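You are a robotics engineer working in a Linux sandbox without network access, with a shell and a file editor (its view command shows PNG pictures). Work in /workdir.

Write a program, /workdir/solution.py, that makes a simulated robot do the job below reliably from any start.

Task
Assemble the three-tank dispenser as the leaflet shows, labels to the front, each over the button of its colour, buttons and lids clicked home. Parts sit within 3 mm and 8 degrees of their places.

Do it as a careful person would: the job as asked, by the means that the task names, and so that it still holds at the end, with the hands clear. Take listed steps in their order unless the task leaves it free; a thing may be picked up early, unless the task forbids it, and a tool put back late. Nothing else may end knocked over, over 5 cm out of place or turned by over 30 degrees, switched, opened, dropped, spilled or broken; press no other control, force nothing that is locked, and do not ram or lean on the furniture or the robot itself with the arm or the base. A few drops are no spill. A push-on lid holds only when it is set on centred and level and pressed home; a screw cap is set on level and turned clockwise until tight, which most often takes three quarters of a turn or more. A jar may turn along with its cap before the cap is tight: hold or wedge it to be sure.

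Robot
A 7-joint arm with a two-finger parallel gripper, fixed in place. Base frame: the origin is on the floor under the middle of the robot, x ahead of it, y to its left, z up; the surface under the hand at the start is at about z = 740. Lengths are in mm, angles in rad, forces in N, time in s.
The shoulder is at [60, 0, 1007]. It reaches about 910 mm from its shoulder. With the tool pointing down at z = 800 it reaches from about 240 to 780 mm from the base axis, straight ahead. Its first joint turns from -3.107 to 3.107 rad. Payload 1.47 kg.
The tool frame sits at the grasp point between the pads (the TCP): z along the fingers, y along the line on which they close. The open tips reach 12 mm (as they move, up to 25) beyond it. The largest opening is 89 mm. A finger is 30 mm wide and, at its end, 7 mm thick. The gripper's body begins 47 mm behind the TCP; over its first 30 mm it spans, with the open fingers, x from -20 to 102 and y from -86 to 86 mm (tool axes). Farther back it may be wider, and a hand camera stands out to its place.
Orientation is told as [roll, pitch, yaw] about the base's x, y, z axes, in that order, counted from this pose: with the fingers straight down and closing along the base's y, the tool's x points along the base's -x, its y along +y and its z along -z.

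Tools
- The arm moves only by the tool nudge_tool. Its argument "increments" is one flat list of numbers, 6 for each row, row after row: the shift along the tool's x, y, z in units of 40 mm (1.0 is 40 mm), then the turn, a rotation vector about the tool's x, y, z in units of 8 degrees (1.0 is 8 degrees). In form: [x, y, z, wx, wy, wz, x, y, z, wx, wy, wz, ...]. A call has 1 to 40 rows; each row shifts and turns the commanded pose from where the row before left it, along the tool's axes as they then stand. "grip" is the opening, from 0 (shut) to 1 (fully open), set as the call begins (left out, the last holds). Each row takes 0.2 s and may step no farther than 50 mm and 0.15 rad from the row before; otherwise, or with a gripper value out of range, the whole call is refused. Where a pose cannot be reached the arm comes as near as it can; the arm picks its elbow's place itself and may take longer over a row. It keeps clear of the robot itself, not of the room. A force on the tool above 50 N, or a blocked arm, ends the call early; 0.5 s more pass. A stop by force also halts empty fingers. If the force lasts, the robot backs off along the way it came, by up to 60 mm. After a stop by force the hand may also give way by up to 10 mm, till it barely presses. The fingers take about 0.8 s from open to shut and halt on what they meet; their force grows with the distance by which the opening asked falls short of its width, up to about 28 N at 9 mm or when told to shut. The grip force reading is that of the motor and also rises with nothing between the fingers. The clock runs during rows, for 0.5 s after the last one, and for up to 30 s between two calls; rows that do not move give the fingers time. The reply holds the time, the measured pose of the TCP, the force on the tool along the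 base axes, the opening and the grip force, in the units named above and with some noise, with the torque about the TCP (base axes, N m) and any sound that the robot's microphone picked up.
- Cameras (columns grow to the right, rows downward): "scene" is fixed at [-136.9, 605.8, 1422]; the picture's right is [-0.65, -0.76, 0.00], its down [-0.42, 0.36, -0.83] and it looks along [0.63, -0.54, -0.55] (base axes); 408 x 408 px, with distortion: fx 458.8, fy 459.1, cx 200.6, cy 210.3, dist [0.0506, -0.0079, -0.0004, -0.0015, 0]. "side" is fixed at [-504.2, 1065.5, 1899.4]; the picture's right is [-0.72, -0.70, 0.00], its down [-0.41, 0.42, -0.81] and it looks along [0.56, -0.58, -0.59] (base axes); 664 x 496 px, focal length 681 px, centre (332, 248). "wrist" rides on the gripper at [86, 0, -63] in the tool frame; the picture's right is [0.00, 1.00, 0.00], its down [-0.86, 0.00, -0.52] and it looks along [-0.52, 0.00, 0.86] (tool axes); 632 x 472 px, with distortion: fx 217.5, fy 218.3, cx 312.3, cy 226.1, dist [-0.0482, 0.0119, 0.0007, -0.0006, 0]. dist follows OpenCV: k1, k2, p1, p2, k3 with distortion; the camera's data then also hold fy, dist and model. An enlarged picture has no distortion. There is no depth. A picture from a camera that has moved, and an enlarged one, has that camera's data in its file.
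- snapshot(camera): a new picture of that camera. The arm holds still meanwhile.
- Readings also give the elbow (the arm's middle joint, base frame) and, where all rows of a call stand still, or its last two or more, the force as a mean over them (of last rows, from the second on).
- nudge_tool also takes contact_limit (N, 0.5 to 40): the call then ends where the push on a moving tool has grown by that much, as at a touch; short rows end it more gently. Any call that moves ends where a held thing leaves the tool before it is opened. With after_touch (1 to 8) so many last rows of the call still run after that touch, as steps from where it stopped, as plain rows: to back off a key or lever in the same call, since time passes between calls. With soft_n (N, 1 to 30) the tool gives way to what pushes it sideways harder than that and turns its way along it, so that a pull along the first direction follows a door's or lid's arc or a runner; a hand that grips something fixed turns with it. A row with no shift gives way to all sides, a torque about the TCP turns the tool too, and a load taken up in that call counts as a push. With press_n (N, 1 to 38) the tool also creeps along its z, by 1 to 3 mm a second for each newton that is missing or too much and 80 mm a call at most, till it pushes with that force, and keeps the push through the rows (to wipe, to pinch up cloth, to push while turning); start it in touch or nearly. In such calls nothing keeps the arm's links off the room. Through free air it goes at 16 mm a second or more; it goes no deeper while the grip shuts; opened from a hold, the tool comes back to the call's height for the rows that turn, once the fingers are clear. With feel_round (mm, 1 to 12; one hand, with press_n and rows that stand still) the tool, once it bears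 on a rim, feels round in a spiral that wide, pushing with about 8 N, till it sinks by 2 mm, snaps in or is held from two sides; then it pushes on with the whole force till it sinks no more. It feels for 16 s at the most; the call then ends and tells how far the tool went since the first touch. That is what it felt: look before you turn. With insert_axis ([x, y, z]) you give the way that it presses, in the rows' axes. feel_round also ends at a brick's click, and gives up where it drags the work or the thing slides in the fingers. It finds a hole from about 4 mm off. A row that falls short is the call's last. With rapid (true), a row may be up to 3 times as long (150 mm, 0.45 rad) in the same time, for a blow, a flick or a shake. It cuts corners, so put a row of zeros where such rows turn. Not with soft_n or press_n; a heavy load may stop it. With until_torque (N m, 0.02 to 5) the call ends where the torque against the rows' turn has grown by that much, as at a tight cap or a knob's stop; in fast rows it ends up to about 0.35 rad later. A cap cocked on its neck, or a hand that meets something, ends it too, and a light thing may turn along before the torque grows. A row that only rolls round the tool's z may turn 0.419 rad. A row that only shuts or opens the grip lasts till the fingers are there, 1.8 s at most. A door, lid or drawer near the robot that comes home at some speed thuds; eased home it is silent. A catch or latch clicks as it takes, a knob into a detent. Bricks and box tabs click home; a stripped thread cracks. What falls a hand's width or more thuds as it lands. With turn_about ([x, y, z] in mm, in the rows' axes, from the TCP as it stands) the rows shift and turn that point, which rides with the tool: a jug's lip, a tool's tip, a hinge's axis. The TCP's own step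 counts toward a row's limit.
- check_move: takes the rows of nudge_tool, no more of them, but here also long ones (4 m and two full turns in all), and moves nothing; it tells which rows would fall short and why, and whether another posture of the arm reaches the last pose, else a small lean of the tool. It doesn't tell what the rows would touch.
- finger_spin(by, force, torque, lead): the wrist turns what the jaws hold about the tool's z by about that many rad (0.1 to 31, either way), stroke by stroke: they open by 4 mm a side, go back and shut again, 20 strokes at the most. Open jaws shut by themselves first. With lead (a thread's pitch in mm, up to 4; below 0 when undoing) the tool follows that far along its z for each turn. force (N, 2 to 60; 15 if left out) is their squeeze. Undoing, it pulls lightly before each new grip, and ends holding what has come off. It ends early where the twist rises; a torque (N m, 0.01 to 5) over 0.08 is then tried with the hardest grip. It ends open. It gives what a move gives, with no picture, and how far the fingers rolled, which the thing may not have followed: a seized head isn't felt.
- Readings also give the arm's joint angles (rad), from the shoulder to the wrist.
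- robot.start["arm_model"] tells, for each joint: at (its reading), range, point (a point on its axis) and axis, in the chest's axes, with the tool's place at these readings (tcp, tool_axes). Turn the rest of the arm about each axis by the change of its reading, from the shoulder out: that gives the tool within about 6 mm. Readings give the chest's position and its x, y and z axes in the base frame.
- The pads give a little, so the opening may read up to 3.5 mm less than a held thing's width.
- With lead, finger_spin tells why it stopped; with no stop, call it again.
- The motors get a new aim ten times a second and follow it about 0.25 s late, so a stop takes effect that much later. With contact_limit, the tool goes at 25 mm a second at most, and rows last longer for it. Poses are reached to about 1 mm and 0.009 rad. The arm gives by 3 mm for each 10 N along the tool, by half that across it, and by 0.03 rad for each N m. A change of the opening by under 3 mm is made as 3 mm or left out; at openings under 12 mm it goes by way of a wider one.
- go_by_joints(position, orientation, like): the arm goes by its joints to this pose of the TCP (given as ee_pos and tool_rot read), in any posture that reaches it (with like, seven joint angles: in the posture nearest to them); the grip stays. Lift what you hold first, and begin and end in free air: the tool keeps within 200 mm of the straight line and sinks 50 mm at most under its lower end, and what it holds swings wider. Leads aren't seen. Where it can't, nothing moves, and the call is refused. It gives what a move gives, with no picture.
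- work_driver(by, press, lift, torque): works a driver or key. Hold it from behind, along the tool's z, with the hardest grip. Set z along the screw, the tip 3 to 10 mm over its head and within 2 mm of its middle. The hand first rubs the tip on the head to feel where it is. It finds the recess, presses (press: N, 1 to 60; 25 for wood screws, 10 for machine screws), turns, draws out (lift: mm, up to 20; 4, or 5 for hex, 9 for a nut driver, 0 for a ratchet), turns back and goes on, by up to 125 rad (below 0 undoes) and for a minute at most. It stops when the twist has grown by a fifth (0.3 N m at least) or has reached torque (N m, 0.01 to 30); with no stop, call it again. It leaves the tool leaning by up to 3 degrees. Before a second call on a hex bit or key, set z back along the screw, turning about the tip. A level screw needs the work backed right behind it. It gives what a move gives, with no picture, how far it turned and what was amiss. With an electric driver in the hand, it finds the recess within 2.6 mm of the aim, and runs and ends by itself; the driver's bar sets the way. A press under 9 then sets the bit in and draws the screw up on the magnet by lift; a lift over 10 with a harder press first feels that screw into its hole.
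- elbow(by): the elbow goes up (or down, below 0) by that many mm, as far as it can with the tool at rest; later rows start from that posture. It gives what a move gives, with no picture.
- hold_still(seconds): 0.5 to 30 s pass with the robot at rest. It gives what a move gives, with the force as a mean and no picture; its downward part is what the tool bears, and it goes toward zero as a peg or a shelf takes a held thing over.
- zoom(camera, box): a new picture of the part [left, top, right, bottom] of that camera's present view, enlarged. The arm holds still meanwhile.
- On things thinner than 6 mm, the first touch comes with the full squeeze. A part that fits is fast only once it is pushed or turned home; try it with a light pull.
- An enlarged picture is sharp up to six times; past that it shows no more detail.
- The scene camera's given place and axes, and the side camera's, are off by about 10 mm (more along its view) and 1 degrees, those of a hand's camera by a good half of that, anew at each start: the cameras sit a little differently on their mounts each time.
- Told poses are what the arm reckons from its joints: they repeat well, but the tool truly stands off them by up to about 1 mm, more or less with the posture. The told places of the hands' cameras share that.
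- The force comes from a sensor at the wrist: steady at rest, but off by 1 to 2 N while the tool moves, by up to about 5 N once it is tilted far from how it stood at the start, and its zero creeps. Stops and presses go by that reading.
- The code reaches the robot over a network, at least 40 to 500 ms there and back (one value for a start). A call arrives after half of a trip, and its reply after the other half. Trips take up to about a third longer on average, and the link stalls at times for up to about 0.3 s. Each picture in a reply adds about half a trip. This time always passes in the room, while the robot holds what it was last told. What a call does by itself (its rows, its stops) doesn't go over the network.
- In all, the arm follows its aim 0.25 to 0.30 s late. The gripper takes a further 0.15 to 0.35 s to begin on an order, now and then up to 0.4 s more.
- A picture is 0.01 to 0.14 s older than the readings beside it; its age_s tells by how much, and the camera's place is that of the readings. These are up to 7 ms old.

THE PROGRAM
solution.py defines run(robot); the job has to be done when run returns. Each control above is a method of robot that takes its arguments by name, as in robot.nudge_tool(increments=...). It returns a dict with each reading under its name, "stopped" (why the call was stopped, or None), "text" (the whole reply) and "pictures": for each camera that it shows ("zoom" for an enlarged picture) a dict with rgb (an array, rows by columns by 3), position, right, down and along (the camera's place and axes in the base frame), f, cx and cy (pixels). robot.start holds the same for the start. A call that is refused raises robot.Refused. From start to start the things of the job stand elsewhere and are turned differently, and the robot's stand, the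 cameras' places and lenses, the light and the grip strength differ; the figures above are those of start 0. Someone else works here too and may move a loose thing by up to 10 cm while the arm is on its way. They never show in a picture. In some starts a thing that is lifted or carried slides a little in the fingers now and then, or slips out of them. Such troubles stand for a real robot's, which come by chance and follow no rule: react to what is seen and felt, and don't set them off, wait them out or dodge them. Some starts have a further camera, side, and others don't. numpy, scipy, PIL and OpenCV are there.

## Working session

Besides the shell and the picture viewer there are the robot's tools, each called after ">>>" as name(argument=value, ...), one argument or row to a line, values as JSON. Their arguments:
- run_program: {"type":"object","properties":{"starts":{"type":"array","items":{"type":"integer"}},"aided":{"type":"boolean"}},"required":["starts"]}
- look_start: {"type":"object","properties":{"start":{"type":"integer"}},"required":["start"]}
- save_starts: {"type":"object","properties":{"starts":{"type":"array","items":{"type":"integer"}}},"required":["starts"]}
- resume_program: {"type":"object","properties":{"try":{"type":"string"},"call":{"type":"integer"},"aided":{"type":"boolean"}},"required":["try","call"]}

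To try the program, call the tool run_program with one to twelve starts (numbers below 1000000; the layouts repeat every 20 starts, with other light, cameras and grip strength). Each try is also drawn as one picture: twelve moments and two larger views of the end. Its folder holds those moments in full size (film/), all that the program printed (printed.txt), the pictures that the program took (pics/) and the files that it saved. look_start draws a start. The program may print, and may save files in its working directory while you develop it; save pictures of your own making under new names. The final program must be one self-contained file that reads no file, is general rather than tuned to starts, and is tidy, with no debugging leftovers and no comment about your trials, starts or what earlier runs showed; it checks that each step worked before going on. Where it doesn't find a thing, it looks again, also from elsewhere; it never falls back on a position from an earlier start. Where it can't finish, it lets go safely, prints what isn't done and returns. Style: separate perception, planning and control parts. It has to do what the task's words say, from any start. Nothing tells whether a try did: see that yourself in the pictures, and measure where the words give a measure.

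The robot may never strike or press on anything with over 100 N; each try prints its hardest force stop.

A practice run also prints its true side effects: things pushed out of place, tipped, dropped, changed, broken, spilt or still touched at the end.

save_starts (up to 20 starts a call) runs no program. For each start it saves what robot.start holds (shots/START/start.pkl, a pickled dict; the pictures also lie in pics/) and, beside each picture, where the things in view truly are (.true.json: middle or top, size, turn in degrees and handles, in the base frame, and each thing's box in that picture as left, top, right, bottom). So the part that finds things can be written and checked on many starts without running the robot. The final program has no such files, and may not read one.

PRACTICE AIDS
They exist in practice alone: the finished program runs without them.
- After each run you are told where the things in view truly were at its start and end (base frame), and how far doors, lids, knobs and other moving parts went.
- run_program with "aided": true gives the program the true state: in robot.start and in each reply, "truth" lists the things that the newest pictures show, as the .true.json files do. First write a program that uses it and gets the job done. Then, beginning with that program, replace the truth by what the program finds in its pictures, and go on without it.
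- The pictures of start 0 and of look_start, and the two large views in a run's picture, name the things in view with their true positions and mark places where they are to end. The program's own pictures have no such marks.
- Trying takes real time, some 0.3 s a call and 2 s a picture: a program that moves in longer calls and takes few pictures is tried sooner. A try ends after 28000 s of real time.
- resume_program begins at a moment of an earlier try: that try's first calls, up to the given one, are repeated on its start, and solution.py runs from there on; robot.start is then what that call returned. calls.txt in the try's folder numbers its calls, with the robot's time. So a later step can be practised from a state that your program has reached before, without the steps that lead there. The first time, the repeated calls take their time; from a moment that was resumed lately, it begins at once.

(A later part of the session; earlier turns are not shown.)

>>> run_program(
  starts=[64,65,66,67,69,72],
)

```text
start 64: the program ran to its end; ended at 1281 s after 714 calls; force stops 0; side effects: none; picture: runs/053_start64/film.png
truly, at the start (base frame, mm): drip tray middle [458.0, 247.0, 752.0], turned -114.0 degrees; valve middle [710.0, -109.0, 770.0], turned -68.0 degrees; seal ring middle [425.0, 36.0, 744.0], turned 145.0 degrees; green label tank middle [670.0, 307.0, 785.0], turned 66.0 degrees; valve middle [604.0, -222.0, 770.0], turned -150.0 degrees; yellow label tank middle [612.0, 214.0, 785.0], turned -61.0 degrees; valve middle [468.0, -46.0, 770.0], turned -163.0 degrees; seal ring middle [520.0, 423.0, 744.0], turned 50.0 degrees; pink label tank middle [728.0, 392.0, 785.0], turned 94.0 degrees; green push button middle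 [406.0, -156.0, 753.0], turned -109.0 degrees; tank lid middle [480.0, -221.0, 752.0], turned -71.0 degrees; yellow push button middle [402.0, -264.0, 753.0], turned -60.0 degrees; tank lid middle [483.0, -303.0, 752.0], turned -104.0 degrees; pink push button middle [388.0, -211.0, 753.0], turned -85.0 degrees; tank lid middle [601.0, -341.0, 752.0], turned 51.0 degrees
truly, at the end (base frame, mm): drip tray middle [566.0, -5.0, 757.0], turned -90.0 degrees; valve middle [600.0, -85.0, 838.0], turned -113.0 degrees; seal ring middle [601.0, 75.0, 854.0], turned -142.0 degrees; green label tank middle [600.0, 75.0, 903.0], turned -91.0 degrees; valve middle [600.0, 75.0, 838.0], turned -88.0 degrees; seal ring middle [600.0, -85.0, 854.0], turned 87.0 degrees; yellow label tank middle [601.0, -5.0, 903.0], turned -90.0 degrees; valve middle [600.0, -5.0, 838.0], turned -89.0 degrees; seal ring middle [600.0, -5.0, 854.0], turned -24.0 degrees; pink label tank middle [601.0, -85.0, 903.0], turned -90.0 degrees; green push button middle [560.0, 75.0, 824.0], turned -90.0 degrees; tank lid middle [600.0, 75.0, 954.0], turned -1.0 degrees; yellow push button middle [560.0, -5.0, 824.0], turned -90.0 degrees; tank lid middle [601.0, -5.0, 954.0], turned -90.0 degrees; pink push button middle [560.0, -85.0, 824.0], turned -90.0 degrees; tank lid middle [601.0, -85.0, 954.0], turned 0.0 degrees
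The dispenser is assembled.

start 65: the program ran to its end; ended at 1332 s after 827 calls; force stops 0; side effects: none; picture: runs/053_start65/film.png
truly, at the start (base frame, mm): drip tray middle [441.0, 337.0, 752.0], turned 74.0 degrees; valve middle [404.0, 5.0, 770.0], turned 71.0 degrees; seal ring middle [685.0, 2.0, 744.0], turned -43.0 degrees; green label tank middle [675.0, 193.0, 785.0], turned -72.0 degrees; valve middle [540.0, -266.0, 770.0], turned 160.0 degrees; seal ring middle [653.0, 76.0, 744.0], turned 38.0 degrees; yellow label tank middle [589.0, 194.0, 785.0], turned -104.0 degrees; valve middle [666.0, -146.0, 770.0], turned 92.0 degrees; seal ring middle [397.0, 90.0, 744.0], turned -59.0 degrees; pink label tank middle [572.0, 384.0, 785.0], turned -12.0 degrees; green push button middle [415.0, -314.0, 753.0], turned -118.0 degrees; tank lid middle [363.0, -181.0, 752.0], turned -81.0 degrees; yellow push button middle [392.0, -390.0, 753.0], turned -81.0 degrees; tank lid middle [510.0, -353.0, 752.0], turned -17.0 degrees; pink push button middle [333.0, -252.0, 753.0], turned -96.0 degrees; tank lid middle [410.0, -467.0, 752.0], turned -48.0 degrees
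truly, at the end (base frame, mm): drip tray middle [516.0, -55.0, 757.0], turned -90.0 degrees; valve middle [550.0, -135.0, 838.0], turned 34.0 degrees; seal ring middle [550.0, -134.0, 854.0], turned 17.0 degrees; green label tank middle [551.0, 25.0, 903.0], turned -90.0 degrees; valve middle [550.0, 25.0, 838.0], turned -141.0 degrees; seal ring middle [550.0, 25.0, 854.0], turned 69.0 degrees; yellow label tank middle [551.0, -56.0, 903.0], turned -91.0 degrees; valve middle [550.0, -56.0, 838.0], turned 33.0 degrees; seal ring middle [550.0, -56.0, 854.0], turned -136.0 degrees; pink label tank middle [551.0, -135.0, 903.0], turned -90.0 degrees; green push button middle [510.0, 25.0, 824.0], turned -90.0 degrees; tank lid middle [551.0, 25.0, 954.0], turned 0.0 degrees; yellow push button middle [510.0, -55.0, 824.0], turned -90.0 degrees; tank lid middle [551.0, -56.0, 954.0], turned -1.0 degrees; pink push button middle [510.0, -135.0, 824.0], turned -90.0 degrees; tank lid middle [551.0, -135.0, 954.0], turned -90.0 degrees
The dispenser is assembled.

start 66: the program ran to its end; ended at 6270 s after 3228 calls; force stops 1, the hardest at 94 N; side effects: none; picture: runs/053_start66/film.png
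truly, at the start (base frame, mm): drip tray middle [398.0, 239.0, 752.0], turned -93.0 degrees; valve middle [586.0, -33.0, 770.0], turned 86.0 degrees; seal ring middle [527.0, 283.0, 744.0], turned 166.0 degrees; green label tank middle [627.0, 348.0, 785.0], turned -61.0 degrees; valve middle [521.0, -356.0, 770.0], turned -84.0 degrees; seal ring middle [647.0, 80.0, 744.0], turned -80.0 degrees; yellow label tank middle [622.0, 184.0, 785.0], turned -93.0 degrees; valve middle [344.0, -486.0, 770.0], turned -148.0 degrees; seal ring middle [326.0, 17.0, 744.0], turned -147.0 degrees; pink label tank middle [619.0, 441.0, 785.0], turned -172.0 degrees; green push button middle [334.0, -270.0, 753.0], turned -121.0 degrees; tank lid middle [505.0, -223.0, 752.0], turned -131.0 degrees; yellow push button middle [290.0, -373.0, 753.0], turned -95.0 degrees; tank lid middle [438.0, -314.0, 752.0], turned -91.0 degrees; pink push button middle [330.0, -67.0, 753.0], turned -95.0 degrees; tank lid middle [454.0, -382.0, 752.0], turned -93.0 degrees
truly, at the end (base frame, mm): drip tray middle [466.0, -4.0, 757.0], turned -90.0 degrees; valve middle [501.0, -85.0, 838.0], turned 84.0 degrees; seal ring middle [500.0, 74.0, 854.0], turned 162.0 degrees; green label tank middle [350.0, 246.0, 765.0], turned -126.0 degrees; valve middle [500.0, 74.0, 838.0], turned -12.0 degrees; seal ring middle [501.0, -85.0, 854.0], turned -37.0 degrees; yellow label tank middle [652.0, -99.0, 788.0], turned -157.0 degrees; valve middle [500.0, -4.0, 838.0], turned -101.0 degrees; seal ring middle [500.0, -5.0, 854.0], turned -134.0 degrees; pink label tank middle [501.0, -84.0, 903.0], turned -90.0 degrees; green push button middle [460.0, 75.0, 824.0], turned -90.0 degrees; tank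 lid middle [505.0, 217.0, 752.0], turned -91.0 degrees; yellow push button middle [460.0, -5.0, 824.0], turned -90.0 degrees; tank lid middle [501.0, -84.0, 954.0], turned -90.0 degrees; pink push button middle [460.0, -85.0, 824.0], turned -90.0 degrees; tank lid middle [309.0, 276.0, 766.0], turned -36.0 degrees
Not done: middle tank, left lid, middle lid

start 67: the program ran to its end; ended at 850 s after 589 calls; force stops 0; side effects: none; picture: runs/053_start67/film.png
truly, at the start (base frame, mm): drip tray middle [74.0, 513.0, 752.0], turned -76.0 degrees; valve middle [719.0, -133.0, 770.0], turned 161.0 degrees; seal ring middle [488.0, 470.0, 744.0], turned 170.0 degrees; green label tank middle [280.0, 431.0, 785.0], turned -23.0 degrees; valve middle [397.0, 190.0, 770.0], turned -152.0 degrees; seal ring middle [538.0, 430.0, 744.0], turned 29.0 degrees; yellow label tank middle [376.0, 469.0, 785.0], turned -31.0 degrees; valve middle [630.0, -113.0, 770.0], turned -118.0 degrees; seal ring middle [155.0, 677.0, 744.0], turned -31.0 degrees; pink label tank middle [337.0, 581.0, 785.0], turned -51.0 degrees; green push button middle [521.0, 20.0, 753.0], turned -33.0 degrees; tank lid middle [565.0, 118.0, 752.0], turned -50.0 degrees; yellow push button middle [595.0, -45.0, 753.0], turned -29.0 degrees; tank lid middle [611.0, 57.0, 752.0], turned -48.0 degrees; pink push button middle [483.0, 63.0, 753.0], turned -53.0 degrees; tank lid middle [688.0, -51.0, 752.0], turned -57.0 degrees
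truly, at the end (base frame, mm): drip tray middle [439.0, 291.0, 757.0], turned -45.0 degrees; valve middle [407.0, 371.0, 838.0], turned -108.0 degrees; seal ring middle [464.0, 315.0, 854.0], turned 110.0 degrees; green label tank middle [407.0, 372.0, 903.0], turned -45.0 degrees; valve middle [464.0, 315.0, 838.0], turned -63.0 degrees; seal ring middle [520.0, 258.0, 854.0], turned -30.0 degrees; yellow label tank middle [464.0, 315.0, 903.0], turned -45.0 degrees; valve middle [520.0, 258.0, 838.0], turned -103.0 degrees; seal ring middle [407.0, 371.0, 854.0], turned -29.0 degrees; pink label tank middle [521.0, 258.0, 903.0], turned -46.0 degrees; green push button middle [378.0, 343.0, 824.0], turned -45.0 degrees; tank lid middle [521.0, 258.0, 954.0], turned -46.0 degrees; yellow push button middle [435.0, 286.0, 824.0], turned -45.0 degrees; tank lid middle [464.0, 315.0, 954.0], turned -45.0 degrees; pink push button middle [491.0, 230.0, 824.0], turned -45.0 degrees; tank lid middle [407.0, 372.0, 954.0], turned 45.0 degrees
The dispenser is assembled.

start 69: the program ran to its end; ended at 2352 s after 1233 calls; force stops 0; side effects: none; picture: runs/053_start69/film.png
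truly, at the start (base frame, mm): drip tray middle [530.0, 338.0, 752.0], turned 85.0 degrees; valve middle [764.0, -1.0, 770.0], turned -168.0 degrees; seal ring middle [507.0, 31.0, 744.0], turned 121.0 degrees; green label tank middle [585.0, 163.0, 785.0], turned -91.0 degrees; valve middle [628.0, -205.0, 770.0], turned -150.0 degrees; seal ring middle [735.0, 126.0, 744.0], turned 165.0 degrees; yellow label tank middle [667.0, 208.0, 785.0], turned 69.0 degrees; valve middle [518.0, -477.0, 770.0], turned -65.0 degrees; seal ring middle [775.0, 285.0, 744.0], turned 179.0 degrees; pink label tank middle [680.0, 439.0, 785.0], turned 87.0 degrees; green push button middle [474.0, -258.0, 753.0], turned -89.0 degrees; tank lid middle [520.0, -107.0, 752.0], turned -79.0 degrees; yellow push button middle [442.0, -333.0, 753.0], turned -75.0 degrees; tank lid middle [552.0, -275.0, 752.0], turned -97.0 degrees; pink push button middle [471.0, -210.0, 753.0], turned -80.0 degrees; tank lid middle [546.0, -398.0, 752.0], turned -46.0 degrees
truly, at the end (base frame, mm): drip tray middle [616.0, -5.0, 757.0], turned -90.0 degrees; valve middle [650.0, -86.0, 838.0], turned 118.0 degrees; seal ring middle [650.0, 75.0, 854.0], turned 150.0 degrees; green label tank middle [651.0, 75.0, 903.0], turned -90.0 degrees; valve middle [650.0, 75.0, 838.0], turned -90.0 degrees; seal ring middle [650.0, -86.0, 854.0], turned -177.0 degrees; yellow label tank middle [651.0, -5.0, 903.0], turned -90.0 degrees; valve middle [650.0, -5.0, 838.0], turned -49.0 degrees; seal ring middle [651.0, -5.0, 854.0], turned -165.0 degrees; pink label tank middle [650.0, -86.0, 903.0], turned -90.0 degrees; green push button middle [610.0, 75.0, 824.0], turned -89.0 degrees; tank lid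 middle [651.0, 75.0, 954.0], turned -90.0 degrees; yellow push button middle [610.0, -5.0, 824.0], turned -90.0 degrees; tank lid middle [651.0, -5.0, 954.0], turned -90.0 degrees; pink push button middle [610.0, -85.0, 824.0], turned -90.0 degrees; tank lid middle [650.0, -86.0, 954.0], turned -91.0 degrees
The dispenser is assembled.

start 72: the program ran to its end; ended at 883 s after 589 calls; force stops 0; side effects: none; picture: runs/053_start72/film.png
truly, at the start (base frame, mm): drip tray middle [463.0, 167.0, 752.0], turned -92.0 degrees; valve middle [699.0, -180.0, 770.0], turned 148.0 degrees; seal ring middle [471.0, -193.0, 744.0], turned 100.0 degrees; green label tank middle [597.0, 206.0, 785.0], turned -93.0 degrees; valve middle [455.0, -257.0, 770.0], turned -26.0 degrees; seal ring middle [633.0, 110.0, 744.0], turned 23.0 degrees; yellow label tank middle [646.0, 29.0, 785.0], turned -108.0 degrees; valve middle [429.0, -623.0, 770.0], turned -117.0 degrees; seal ring middle [461.0, -6.0, 744.0], turned 45.0 degrees; pink label tank middle [578.0, 330.0, 785.0], turned -118.0 degrees; green push button middle [413.0, -419.0, 753.0], turned -86.0 degrees; tank lid middle [553.0, -359.0, 752.0], turned -124.0 degrees; yellow push button middle [400.0, -529.0, 753.0], turned -100.0 degrees; tank lid middle [504.0, -454.0, 752.0], turned -100.0 degrees; pink push button middle [396.0, -306.0, 753.0], turned -110.0 degrees; tank lid middle [486.0, -549.0, 752.0], turned -116.0 degrees
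truly, at the end (base frame, mm): drip tray middle [566.0, -155.0, 757.0], turned -90.0 degrees; valve middle [601.0, -235.0, 838.0], turned 147.0 degrees; seal ring middle [600.0, -155.0, 854.0], turned 85.0 degrees; green label tank middle [601.0, -76.0, 903.0], turned -90.0 degrees; valve middle [600.0, -76.0, 838.0], turned -146.0 degrees; seal ring middle [601.0, -235.0, 854.0], turned -38.0 degrees; yellow label tank middle [600.0, -156.0, 903.0], turned -90.0 degrees; valve middle [600.0, -156.0, 838.0], turned -89.0 degrees; seal ring middle [600.0, -75.0, 854.0], turned 15.0 degrees; pink label tank middle [601.0, -236.0, 903.0], turned -90.0 degrees; green push button middle [560.0, -75.0, 824.0], turned -90.0 degrees; tank lid middle [601.0, -236.0, 954.0], turned 180.0 degrees; yellow push button middle [560.0, -155.0, 824.0], turned -90.0 degrees; tank lid middle [601.0, -76.0, 954.0], turned -90.0 degrees; pink push button middle [560.0, -235.0, 824.0], turned -90.0 degrees; tank lid middle [600.0, -156.0, 954.0], turned -90.0 degrees
The dispenser is assembled.
```

```bash
cd /workdir; cmp solution.py /tmp/final_v3.py && echo "v3 in place"; for s in 66 69; do echo "-- $s"; awk '{c=substr($4,1,1); if(c=="s") printf "\n%s(%ds) s", $1,$2; else printf "%s", c}' runs/053_start$s/calls.txt | cut -c1-110 | tail -n +2; echo; done
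```

```text
v3 in place
-- 66
59(104s) snznnznzcnnznnnnncnnn
80(152s) snznnznzcnznnnnnnnnnnnnnnnnnncnzcnecnegcnnn
123(221s) snznnznzcnznnnnnnnnnnnnnnnnnnnnncnzcnnnn
163(286s) snznnznzcnznnnnnnnnnnnnncnzcnnn
194(332s) snznnznzcnznnnnnnnnnnnnnncnzncnn
226(382s) snznnznzcnnnncnzzcnzzcnzzcnzzcnzzcnegcnzzcnzzcnzzcnzcnnn
282(481s) snznnznzcnnznnnnnnnncnzcnnnn
310(534s) snznnznzcnznnnnnnnnnncnzcnnn
338(572s) snznnznzcnznnnnnnnnnncnzcnegcnnn
370(627s) snznnznzcnznnnnnncnzcnnnn
395(672s) snznnznzcnznnnnnnnncnzcnegcnzzcnzzcnzzcnzzcnzzcngcnzzcnzzcnzzcnzcnnn
463(788s) snznnnznzcnznnnnnnncnzcnegcnnn
493(838s) snznnznzcnznnnnnnnncnzcnnn
519(875s) snznnznzcnnncnzzcngcnzzcnzzcnzzcnzzcnecnecnegcnzzcnzzcnzzcnzcnzcnzcnnzcngcnzzcnecngcnzzcnzzcnzzcnzzc
722(1314s) snzncnzzcnzzcnzzcnzzcnzzcnegcnzzcnzzcnzzcnzcnzcnzcnnzcnzzcnegcnzzcnzzcnzzcnzzcnegcnzzcnzzcnzzcnzcnz
898(1694s) snznnznnnncnzzcngcnzzcnzzcnzzcnzzcnegcnzzcnzzcnzzcnzcnzcnzcnnzcngcnzzcnecngcnzzcnzzcnzzcnzzcnegcnzz
1092(2111s) snzncnzzcnzzcnzzcnzzcnzzcnecnegcnzzcnzzcnzzcnzcnzcnzcnnzcnzzcnecnecnegcnzzcnzzcnzzcnzzcnegcnzzcnzz
1278(2495s) snzncnzzcnzzcnzzcnzzcnzzcnecnegcnzzcnzzcnzzcnzcnzcnzcnnzcngcnzzcnegcnzzcnzzcnzzcnzzcnegcnzzcnzzcnz
1461(2882s) snznnznncnzzcnzzcnzzcnzzcnzzcnegcnzzcnzzcnzzcnzcnzcnzcnnzcngcnzzcnecnecnegcnzzcnzzcnzzcnzzcnegcnzz
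1651(3285s) snznnznncnzzcnzzcnzzcnzzcnzzcnegcnzzcnzzcnzzcnzcnzcnzcnnzcngcnzzcnecnegcnzzcnzzcnzzcnzzcnegcnzzcnz
1837(3687s) snzncnzzcnzzcnzzcnzzcnzzcnegcnzzcnzzcnzzcnzcnzcnzcnnzcngcnzzcnecnegcnzzcnzzcnzzcnzzcnegcnzzcnzzcnz
2020(4090s) snznnznzcnnznnnnnnnnncnzncnn
2048(4147s) snznnnznzcnnznnnnnnnnnnnnnnncnzcnnnn
2084(4210s) snznnznzcnznnnnnnnnnnncnzcnzcnzcnzcnzcnnn
2125(4268s) snzncnzzcnzzcnzzcnzzcnzzcnegcnzzcnzzcnzzcnzcnzcnzcnnzcngcnzzcnegcnzzcnzzcnzzcnzzcnegcnzzcnzzcnzzcn
2224(4461s) snznnznzcnzncnznnnncnzzcnzzcnzzcnzzcnzzcnegcnzzcnzzcnzzcnnn
2283(4555s) snznnznzcnznnnncnzzcnzzcnzzcnzzcnzzcngcnzzcnzzcnzzcnnn
2337(4639s) snznnznzcnnnncnzcnzcnnzncnzzcnegcnzzcnzzcnzzcnzzcnegcnzzcnzzcnzzcnzcnzcnzcnnzcnzzcnegcnzzcnzzcnzzc
2519(5021s) snznnznzcnnznnnnnnnnnnznnnnnnnznnnnnnznnnnnnnncnnznnnncnzzcnzzcnzzcnzzcnzzcngcnzzcnzzcnzzcnzcnzcnz
2628(5227s) snznnznzcnznnnnnnnznnnnnnnznnnnnnznnnnnnnncnznnnncnzzcnzzcnzzcnzzcnzzcnegcnzzcnzzcnzzcnzcnzcnzcnnz
2733(5417s) snznnznzcnznnnnnnnznnnnnnnnznnnnnnnnznnnnnnnnncnznnnncnzzcnzzcnzzcnzzcnzzcnegcnzzcnzzcnzzcnzcnzcnz
2842(5612s) snznnznzcnznnnnnnnnnznnnnnnnnnznnnnnnznnnnnnncnznnnncnzzcnzzcnzzcnzzcnzzcnecngcnzzcnzzcnzzcnzcnzcn
2949(5797s) snznnznzcnnznnnnnnznnnnnnnnznnnnnnnnznnnnnnnnnncnznnnncnzzcnzzcnzzcnzzcnzzcnecngcnzzcnzzcnzzcnzcnz
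3058(5993s) snznnnznzcnznnnnnnznnnnnnnznnnnnnnnnznnnnnnnnncnznnnncnzzcnzzcnzzcnzzcnzzcnecnegcnzzcnzzcnzzcnzcnz
3170(6190s) snznnznzcnznnnnnnnnznnnnnnnnnnznnnnnnnznnnnnnnncnznnnncnzn

-- 69
64(128s) snznnznzcnznnnncnnn
83(166s) snznnznzcnnznnnnnnnnnncnzcnegcnnn
116(234s) snznnznzcnznnnnncnn
135(272s) snznnnznzcnnnncnzzcnzzcnzzcnzzcnzzcnegcnzzcnzzcnzzcnzcnnn
192(373s) snznncnzzcnzzcnzzcnzzcnzzcnegcnzzcnzzcnzzcnzcnn
239(457s) snznnznzcnznnnncnzzcnzzcnzzcnzzcnzzcnegcnzzcnzzcnzzcnzcnnn
297(569s) snznnznzcnznnnnnnnnnnnncnzcnzcnzncnegcnzzcnzzcnzzcnzzcnzzcnecnegcnzzcnzzcnzzcnzcnzcnzcnnzcnnn
390(741s) snznnnznznncnznnnnncnegcnzzcnzzcnzzcnzzcnegcnzzcnzzcnzzcnzzcnzcnzcnzcnnzcnegcnnn
470(920s) snznnznzcnznnnncnzzcnzzcnzzcnzzcnegcnzzcnzzcnzzcnzzcnzcnzcnzcnnzcnecnegcnnn
545(1082s) snznnznzcnnznnnncnzzcnzzcnzzcnzzcnzzcnegcnzzcnzzcnzzcnzcnzcnzcnnzcnegcnnn
618(1253s) snznnznzcnznnncnzzcnzzcnzzcnzzcnegcnzzcnzzcnzzcnzzcnzcnegcnnn
679(1384s) snznnznzcnznnnnnnnncnzcnnn
705(1435s) snznnznzcnnznnnnnnnnnncnzcnnn
734(1486s) snznnznzcnznnnnnnnncnzcnegcnnn
764(1544s) snznnznzcnznnnnnnnnnnnnncnzncnn
795(1593s) snznnznzcnznnnnnnnncnzcnnnn
822(1646s) snznnznzcnnznnnnnnnnnnnnnncnzcnnn
855(1701s) snznnznzcnznnnnnnnnnnnncnzcnnnn
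886(1758s) snznnznzcnznnnnnnncnzcnnn
911(1801s) snznnznzcnznnnnnnnncnzcnnn
937(1846s) snznnnnznzcnznnnnnnnnnnnnncnzcnnn
970(1897s) snznnznzcnznnnnnnnnnnnnncnzcnnn
1001(1946s) snznnnznzcnnznnnnnnnnnnnncnzcnnn
1033(2001s) snznnznzcnnnncnzzcnzzcnzzcnzzcnzzcnegcnzzcnzzcnzzcnnn
1086(2098s) snznnznzcnnznnnnnnnnnnncnzncnn
1116(2152s) snznnznzcnnznnnnnnnnnnnnncnzcnnnn
1149(2218s) snznnznzcnznnnnnnnnnnnnnncnzcnnn
1181(2270s) snznnnnznzcnznnnnnnnnnnncnzcnzcnzcnzcnzcnegcnzcnzcnzn
```

View /workdir/runs/053_start66/film.png

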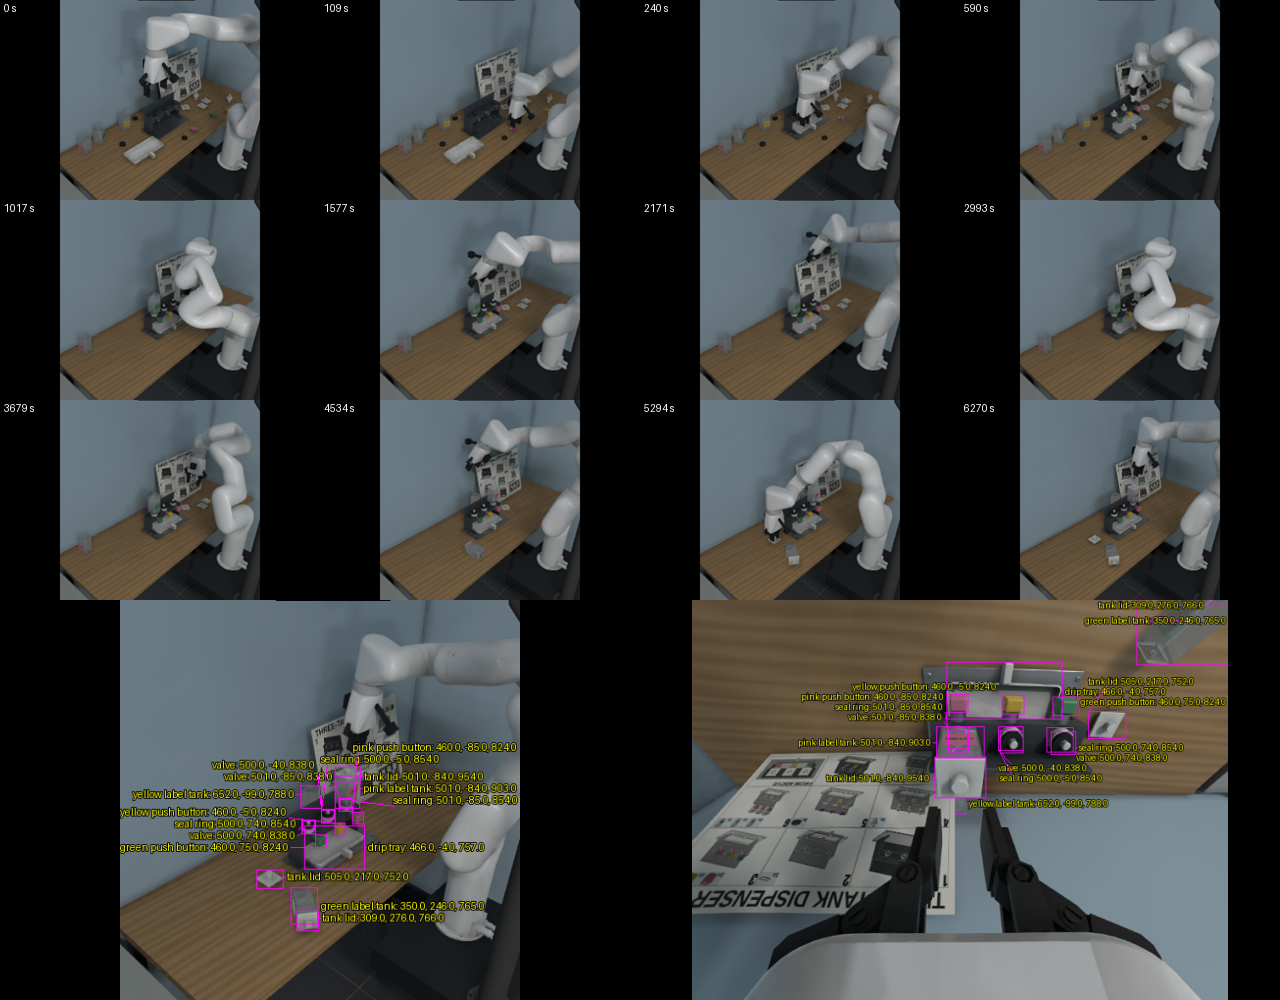

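```bash
cd /workdir; cat > /tmp/mom3.py <<'EOF'
import sys,glob,cv2,numpy as np,os
r=sys.argv[2]; want=[int(a) for a in sys.argv[3:]]
calls=[l.split() for l in open(r+'/calls.txt')]
pc=[int(l[0]) for l in calls if l[3] in('zoom','snapshot')]
fs=[f for f in sorted(glob.glob(r+'/pics/*.png'),key=lambda f:int(os.path.basename(f).split('_')[0])) if not os.path.basename(f).startswith('000')]
print(len(fs),len(pc)); ims=[]
for w in want:
    i=min(k for k,c in enumerate(pc) if c>=w)
    if i>=len(fs): continue
    im=np.clip((cv2.resize(cv2.imread(fs[i]),(320,240))/255.)**0.6*255,0,255).astype('uint8')
    cv2.putText(im,f"call {pc[i]}",(4,16),0,0.5,(0,255,255),1); ims.append(im)
while len(ims)%4: ims.append(ims[0]*0)
cv2.imwrite(sys.argv[1],np.vstack([np.hstack(ims[i:i+4]) for i in range(0,len(ims),4)]))
EOF
python3 /tmp/mom3.py view/m66.png runs/053_start66 526 722 724 898 903 1466 2091 2094 2107 2110 2113 2116 2119 2125 2127 2131 2224 2231 2234 2238; sed -n '519,532p;898,910p;2104,2130p' runs/053_start66/calls.txt | tr '\n' ';'
```

```text
1017 1017
519 875.9 s snapshot;520 877.0 s nudge_tool;521 877.3 s zoom;522 878.6 s nudge_tool;523 881.1 s nudge_tool;524 881.4 s zoom;525 883.8 s nudge_tool;526 884.0 s zoom;527 884.9 s check_move;528 890.1 s nudge_tool;529 891.3 s nudge_tool;530 892.9 s nudge_tool;531 893.2 s check_move;532 901.4 s nudge_tool;898 1694.8 s snapshot;899 1696.0 s nudge_tool;900 1696.3 s zoom;901 1697.5 s nudge_tool;902 1700.2 s nudge_tool;903 1700.4 s zoom;904 1701.7 s nudge_tool;905 1703.5 s nudge_tool;906 1704.7 s nudge_tool;907 1706.1 s nudge_tool;908 1706.4 s check_move;909 1711.4 s nudge_tool;910 1711.7 s zoom;2104 4242.5 s nudge_tool;2105 4243.9 s nudge_tool;2106 4244.2 s check_move;2107 4246.0 s nudge_tool;2108 4246.3 s zoom;2109 4246.9 s check_move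;2110 4249.2 s nudge_tool;2111 4249.5 s zoom;2112 4250.1 s check_move;2113 4252.7 s nudge_tool;2114 4253.0 s zoom;2115 4253.6 s check_move;2116 4256.0 s nudge_tool;2117 4256.4 s zoom;2118 4257.0 s check_move;2119 4259.4 s nudge_tool;2120 4259.7 s zoom;2121 4260.3 s check_move;2122 4265.7 s nudge_tool;2123 4267.3 s nudge_tool;2124 4268.5 s nudge_tool;2125 4268.8 s snapshot;2126 4269.9 s nudge_tool;2127 4270.2 s zoom;2128 4271.6 s nudge_tool;2129 4271.9 s check_move;2130 4275.7 s nudge_tool;
```

View /workdir/view/m66.png

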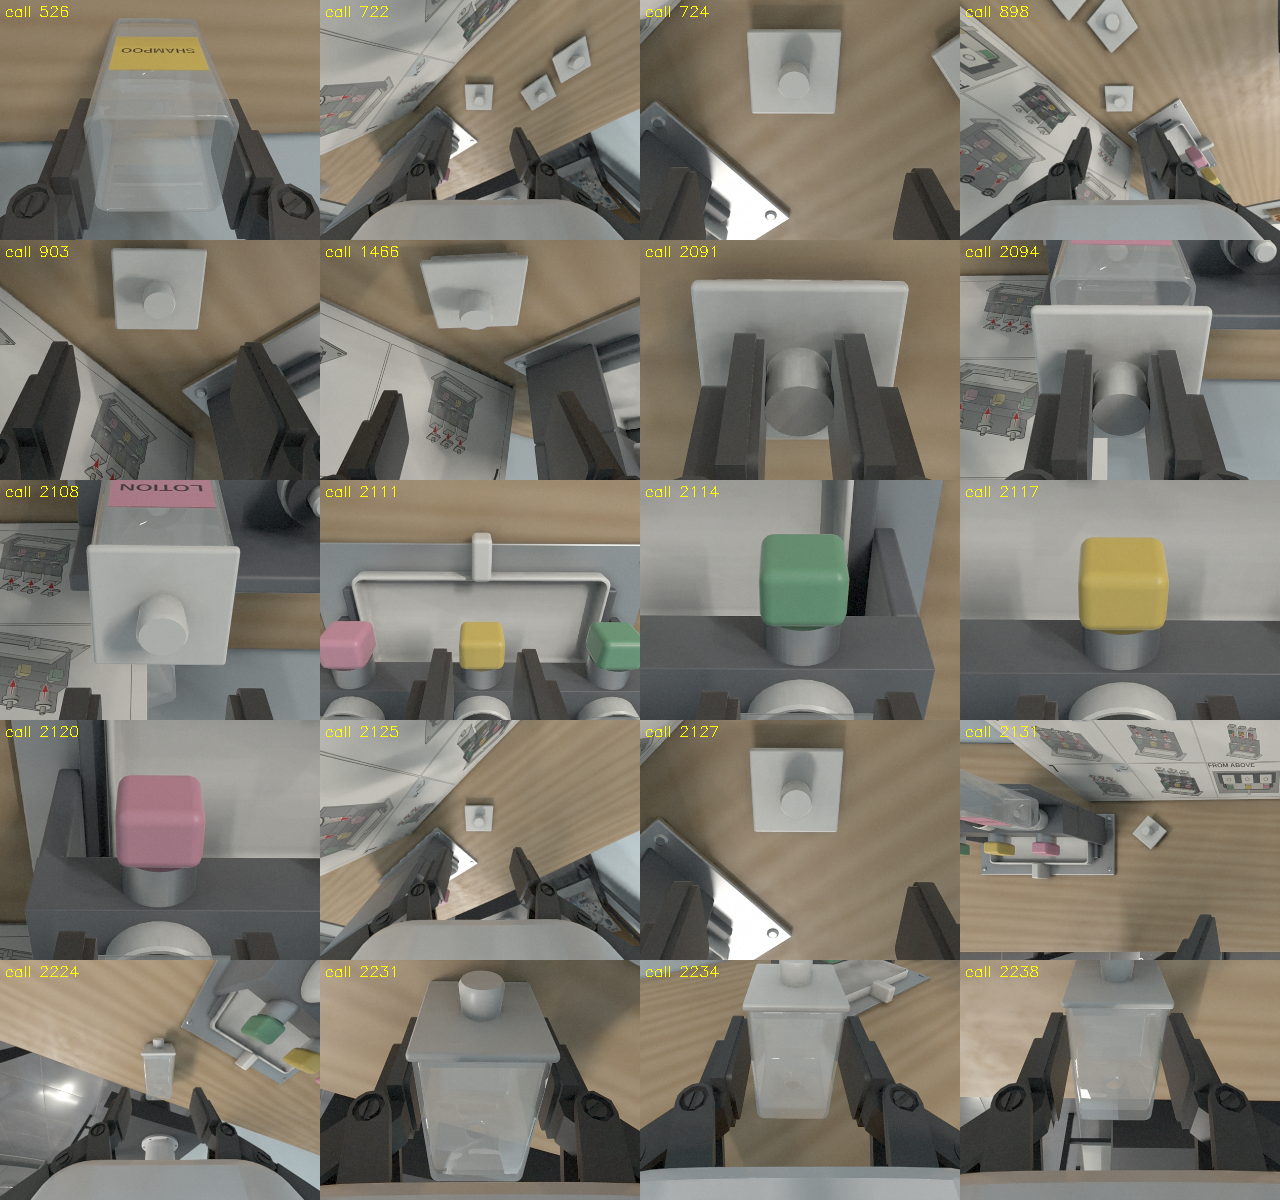

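```bash
cd /workdir; sed -n '2128,2224p' runs/053_start66/calls.txt | awk '{printf "%s:%s(%s) ",$1,substr($4,1,2),$2}'; echo; python3 /tmp/mom3.py view/m66b.png runs/053_start66 2132 2135 2136 2139 2140 2143 2144 2147 2148 2155 2156 2159 2160 2163 2164 2167 2170 2173 2177 2183 2190 2198 2210 2220; sed -n '/def courses/,/^    def [a-z_]*(self/p;/def joint_way/,$p' src/50_planning.py | head -150
```

```text
2128:nu(4271.6) 2129:ch(4271.9) 2130:nu(4275.7) 2131:zo(4276.0) 2132:zo(4276.4) 2133:ch(4276.9) 2134:nu(4279.9) 2135:zo(4280.2) 2136:zo(4280.6) 2137:ch(4281.0) 2138:nu(4284.6) 2139:zo(4284.9) 2140:zo(4285.3) 2141:ch(4286.1) 2142:nu(4289.5) 2143:zo(4289.8) 2144:zo(4290.3) 2145:ch(4290.7) 2146:nu(4293.5) 2147:zo(4293.8) 2148:zo(4294.2) 2149:ch(4294.7) 2150:nu(4298.4) 2151:el(4300.4) 2152:go(4303.2) 2153:ch(4303.5) 2154:nu(4305.9) 2155:zo(4306.2) 2156:zo(4306.6) 2157:ch(4307.1) 2158:nu(4310.1) 2159:zo(4310.3) 2160:zo(4310.7) 2161:ch(4311.2) 2162:nu(4313.9) 2163:zo(4314.2) 2164:zo(4314.6) 2165:ch(4323.9) 2166:nu(4329.3) 2167:zo(4329.6) 2168:ch(4330.1) 2169:nu(4332.5) 2170:zo(4332.8) 2171:ch(4333.2) 2172:nu(4336.1) 2173:zo(4336.4) 2174:ch(4337.7) 2175:nu(4346.5) 2176:nu(4348.7) 2177:zo(4349.0) 2178:ch(4369.6) 2179:nu(4373.4) 2180:go(4376.9) 2181:ch(4377.2) 2182:nu(4384.4) 2183:zo(4384.7) 2184:zo(4385.1) 2185:ch(4385.5) 2186:nu(4392.5) 2187:el(4394.6) 2188:go(4397.5) 2189:ch(4398.7) 2190:nu(4404.9) 2191:zo(4405.1) 2192:zo(4405.6) 2193:ch(4406.4) 2194:nu(4410.7) 2195:zo(4411.0) 2196:zo(4411.4) 2197:ch(4412.4) 2198:nu(4416.6) 2199:zo(4416.8) 2200:zo(4417.3) 2201:ch(4417.8) 2202:nu(4420.8) 2203:zo(4421.0) 2204:zo(4421.5) 2205:ch(4421.9) 2206:nu(4427.1) 2207:el(4429.0) 2208:go(4431.9) 2209:ch(4432.6) 2210:nu(4435.6) 2211:zo(4435.9) 2212:zo(4436.3) 2213:ch(4436.8) 2214:nu(4439.6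) 2215:zo(4439.9) 2216:zo(4440.3) 2217:ch(4440.8) 2218:nu(4443.4) 2219:zo(4443.7) 2220:zo(4444.1) 2221:ch(4455.3) 2222:nu(4460.3) 2223:nu(4461.5) 2224:sn(4461.8) 
1017 1017
    def joint_way(self, now, points, chance):
        """Postures that lead the empty hand to a plain one, as far from everything as a search finds."""
        kinematics, scene = self.kinematics, self.scene
        obstacles = Obstacles(scene.fixtures() + [scene.layer(FREE_AIR - 20)])
        low, high = kinematics.limits
        best, most = [], 0.0
        for goal in kinematics.plain_postures(heading(scene.table.axes), now) * 10:
            via = ((now + goal) / 2 + 0.4 * chance.normal(size=7)).clip(low + 0.25, high - 0.25)
            way = np.r_[np.linspace(now, via, 21)[1:], np.linspace(via, goal, 21)[1:]]
            room = 130.0
            for tool, joints in zip(*kinematics.forward(way)[:2]):
                if room > most:
                    room = min(obstacles.clearance(apply(tool, points), room),
                               obstacles.clearance(joints[3:], room + 60) - 60)
            if room > max(most, 30.0):
                best, most = list(way[4::5]), room
        return best

    def courses(self, start, goal, now, points, load, sure):
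    def courses(self, start, goal, now, points, load, sure):
        """Yields poses that lead the hand from start to goal, for each way to wind the last joint.
        """Yields poses that lead the hand from start to goal, for each way to wind the last joint.


        An empty hand stays above everything loose. A load (its points in the tool's axes) is
        An empty hand stays above everything loose. A load (its points in the tool's axes) is
        carried no higher than the things in its way ask for, if it is sure where these are.
        carried no higher than the things in its way ask for, if it is sure where these are.
        """
        """
        height = FREE_AIR if load is None else 0.0 if sure else OVER_FALLEN
        height = FREE_AIR if load is None else 0.0 if sure else OVER_FALLEN
        postures, costs = (values[:, 0] for values in self.kinematics.postures([goal]))
        postures, costs = (values[:, 0] for values in self.kinematics.postures([goal]))
        for index in np.argsort(costs + 0.25 * np.abs(postures - now).max(1)):
        for index in np.argsort(costs + 0.25 * np.abs(postures - now).max(1)):
            if np.isfinite(costs[index]):
            if np.isfinite(costs[index]):
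                rolls = self.kinematics.roll(start, now[6]), self.kinematics.roll(goal, postures[index, 6])
                rolls = self.kinematics.roll(start, now[6]), self.kinematics.roll(goal, postures[index, 6])
                yield Course(self.kinematics, self.scene, start, goal, rolls, points, load, height).best()
                yield Course(self.kinematics, self.scene, start, goal, rolls, points, load, height).best()
```

View /workdir/view/m66b.png

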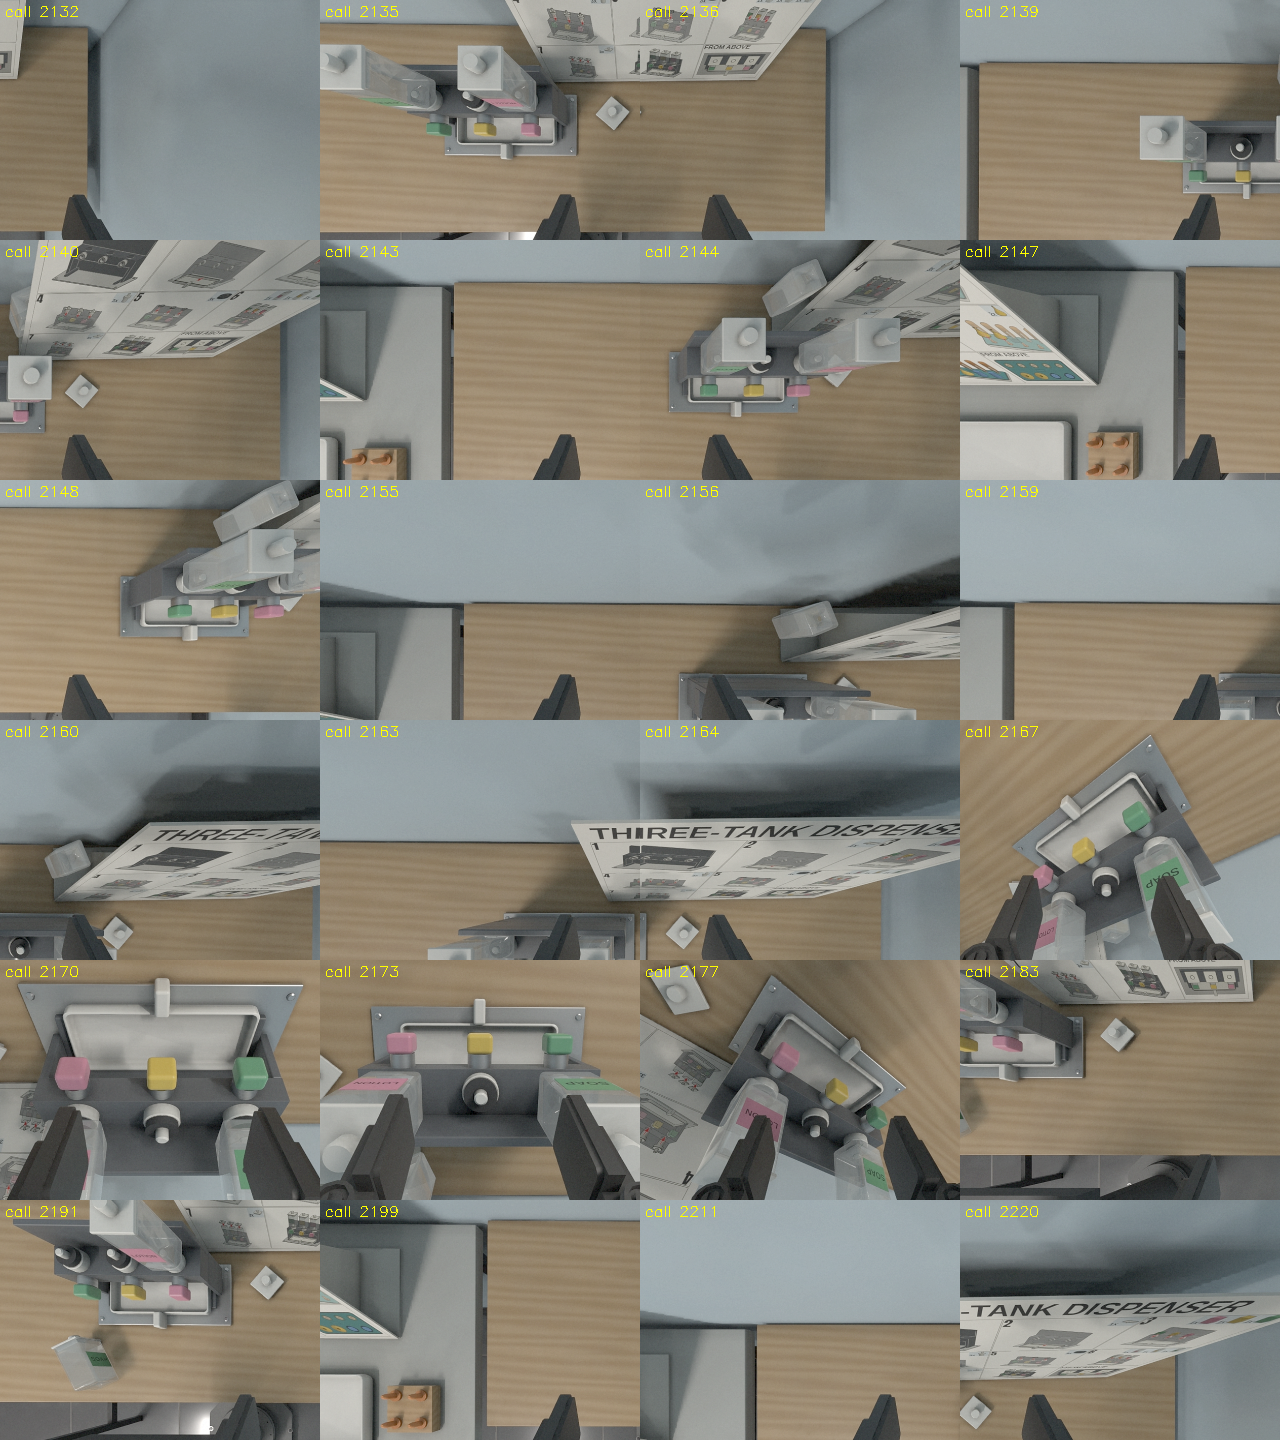

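```bash
cd /workdir; ls; wc -l src/*; cmp solution.py /tmp/final_v3.py && echo same
```

```text
__pycache__
log.txt
pics
runs
shots
solution.py
src
src_v1
src_v2
src_v3
src_v4
src_v5
src_v6
src_v7
src_v8
start0
tools
view
    22 src/00_head.py
   139 src/10_geometry.py
   132 src/20_shapes.py
   318 src/30_vision.py
   452 src/40_scene.py
   612 src/50_planning.py
   199 src/60_control.py
   256 src/65_worker.py
   491 src/70_job.py
  2621 total
same
```

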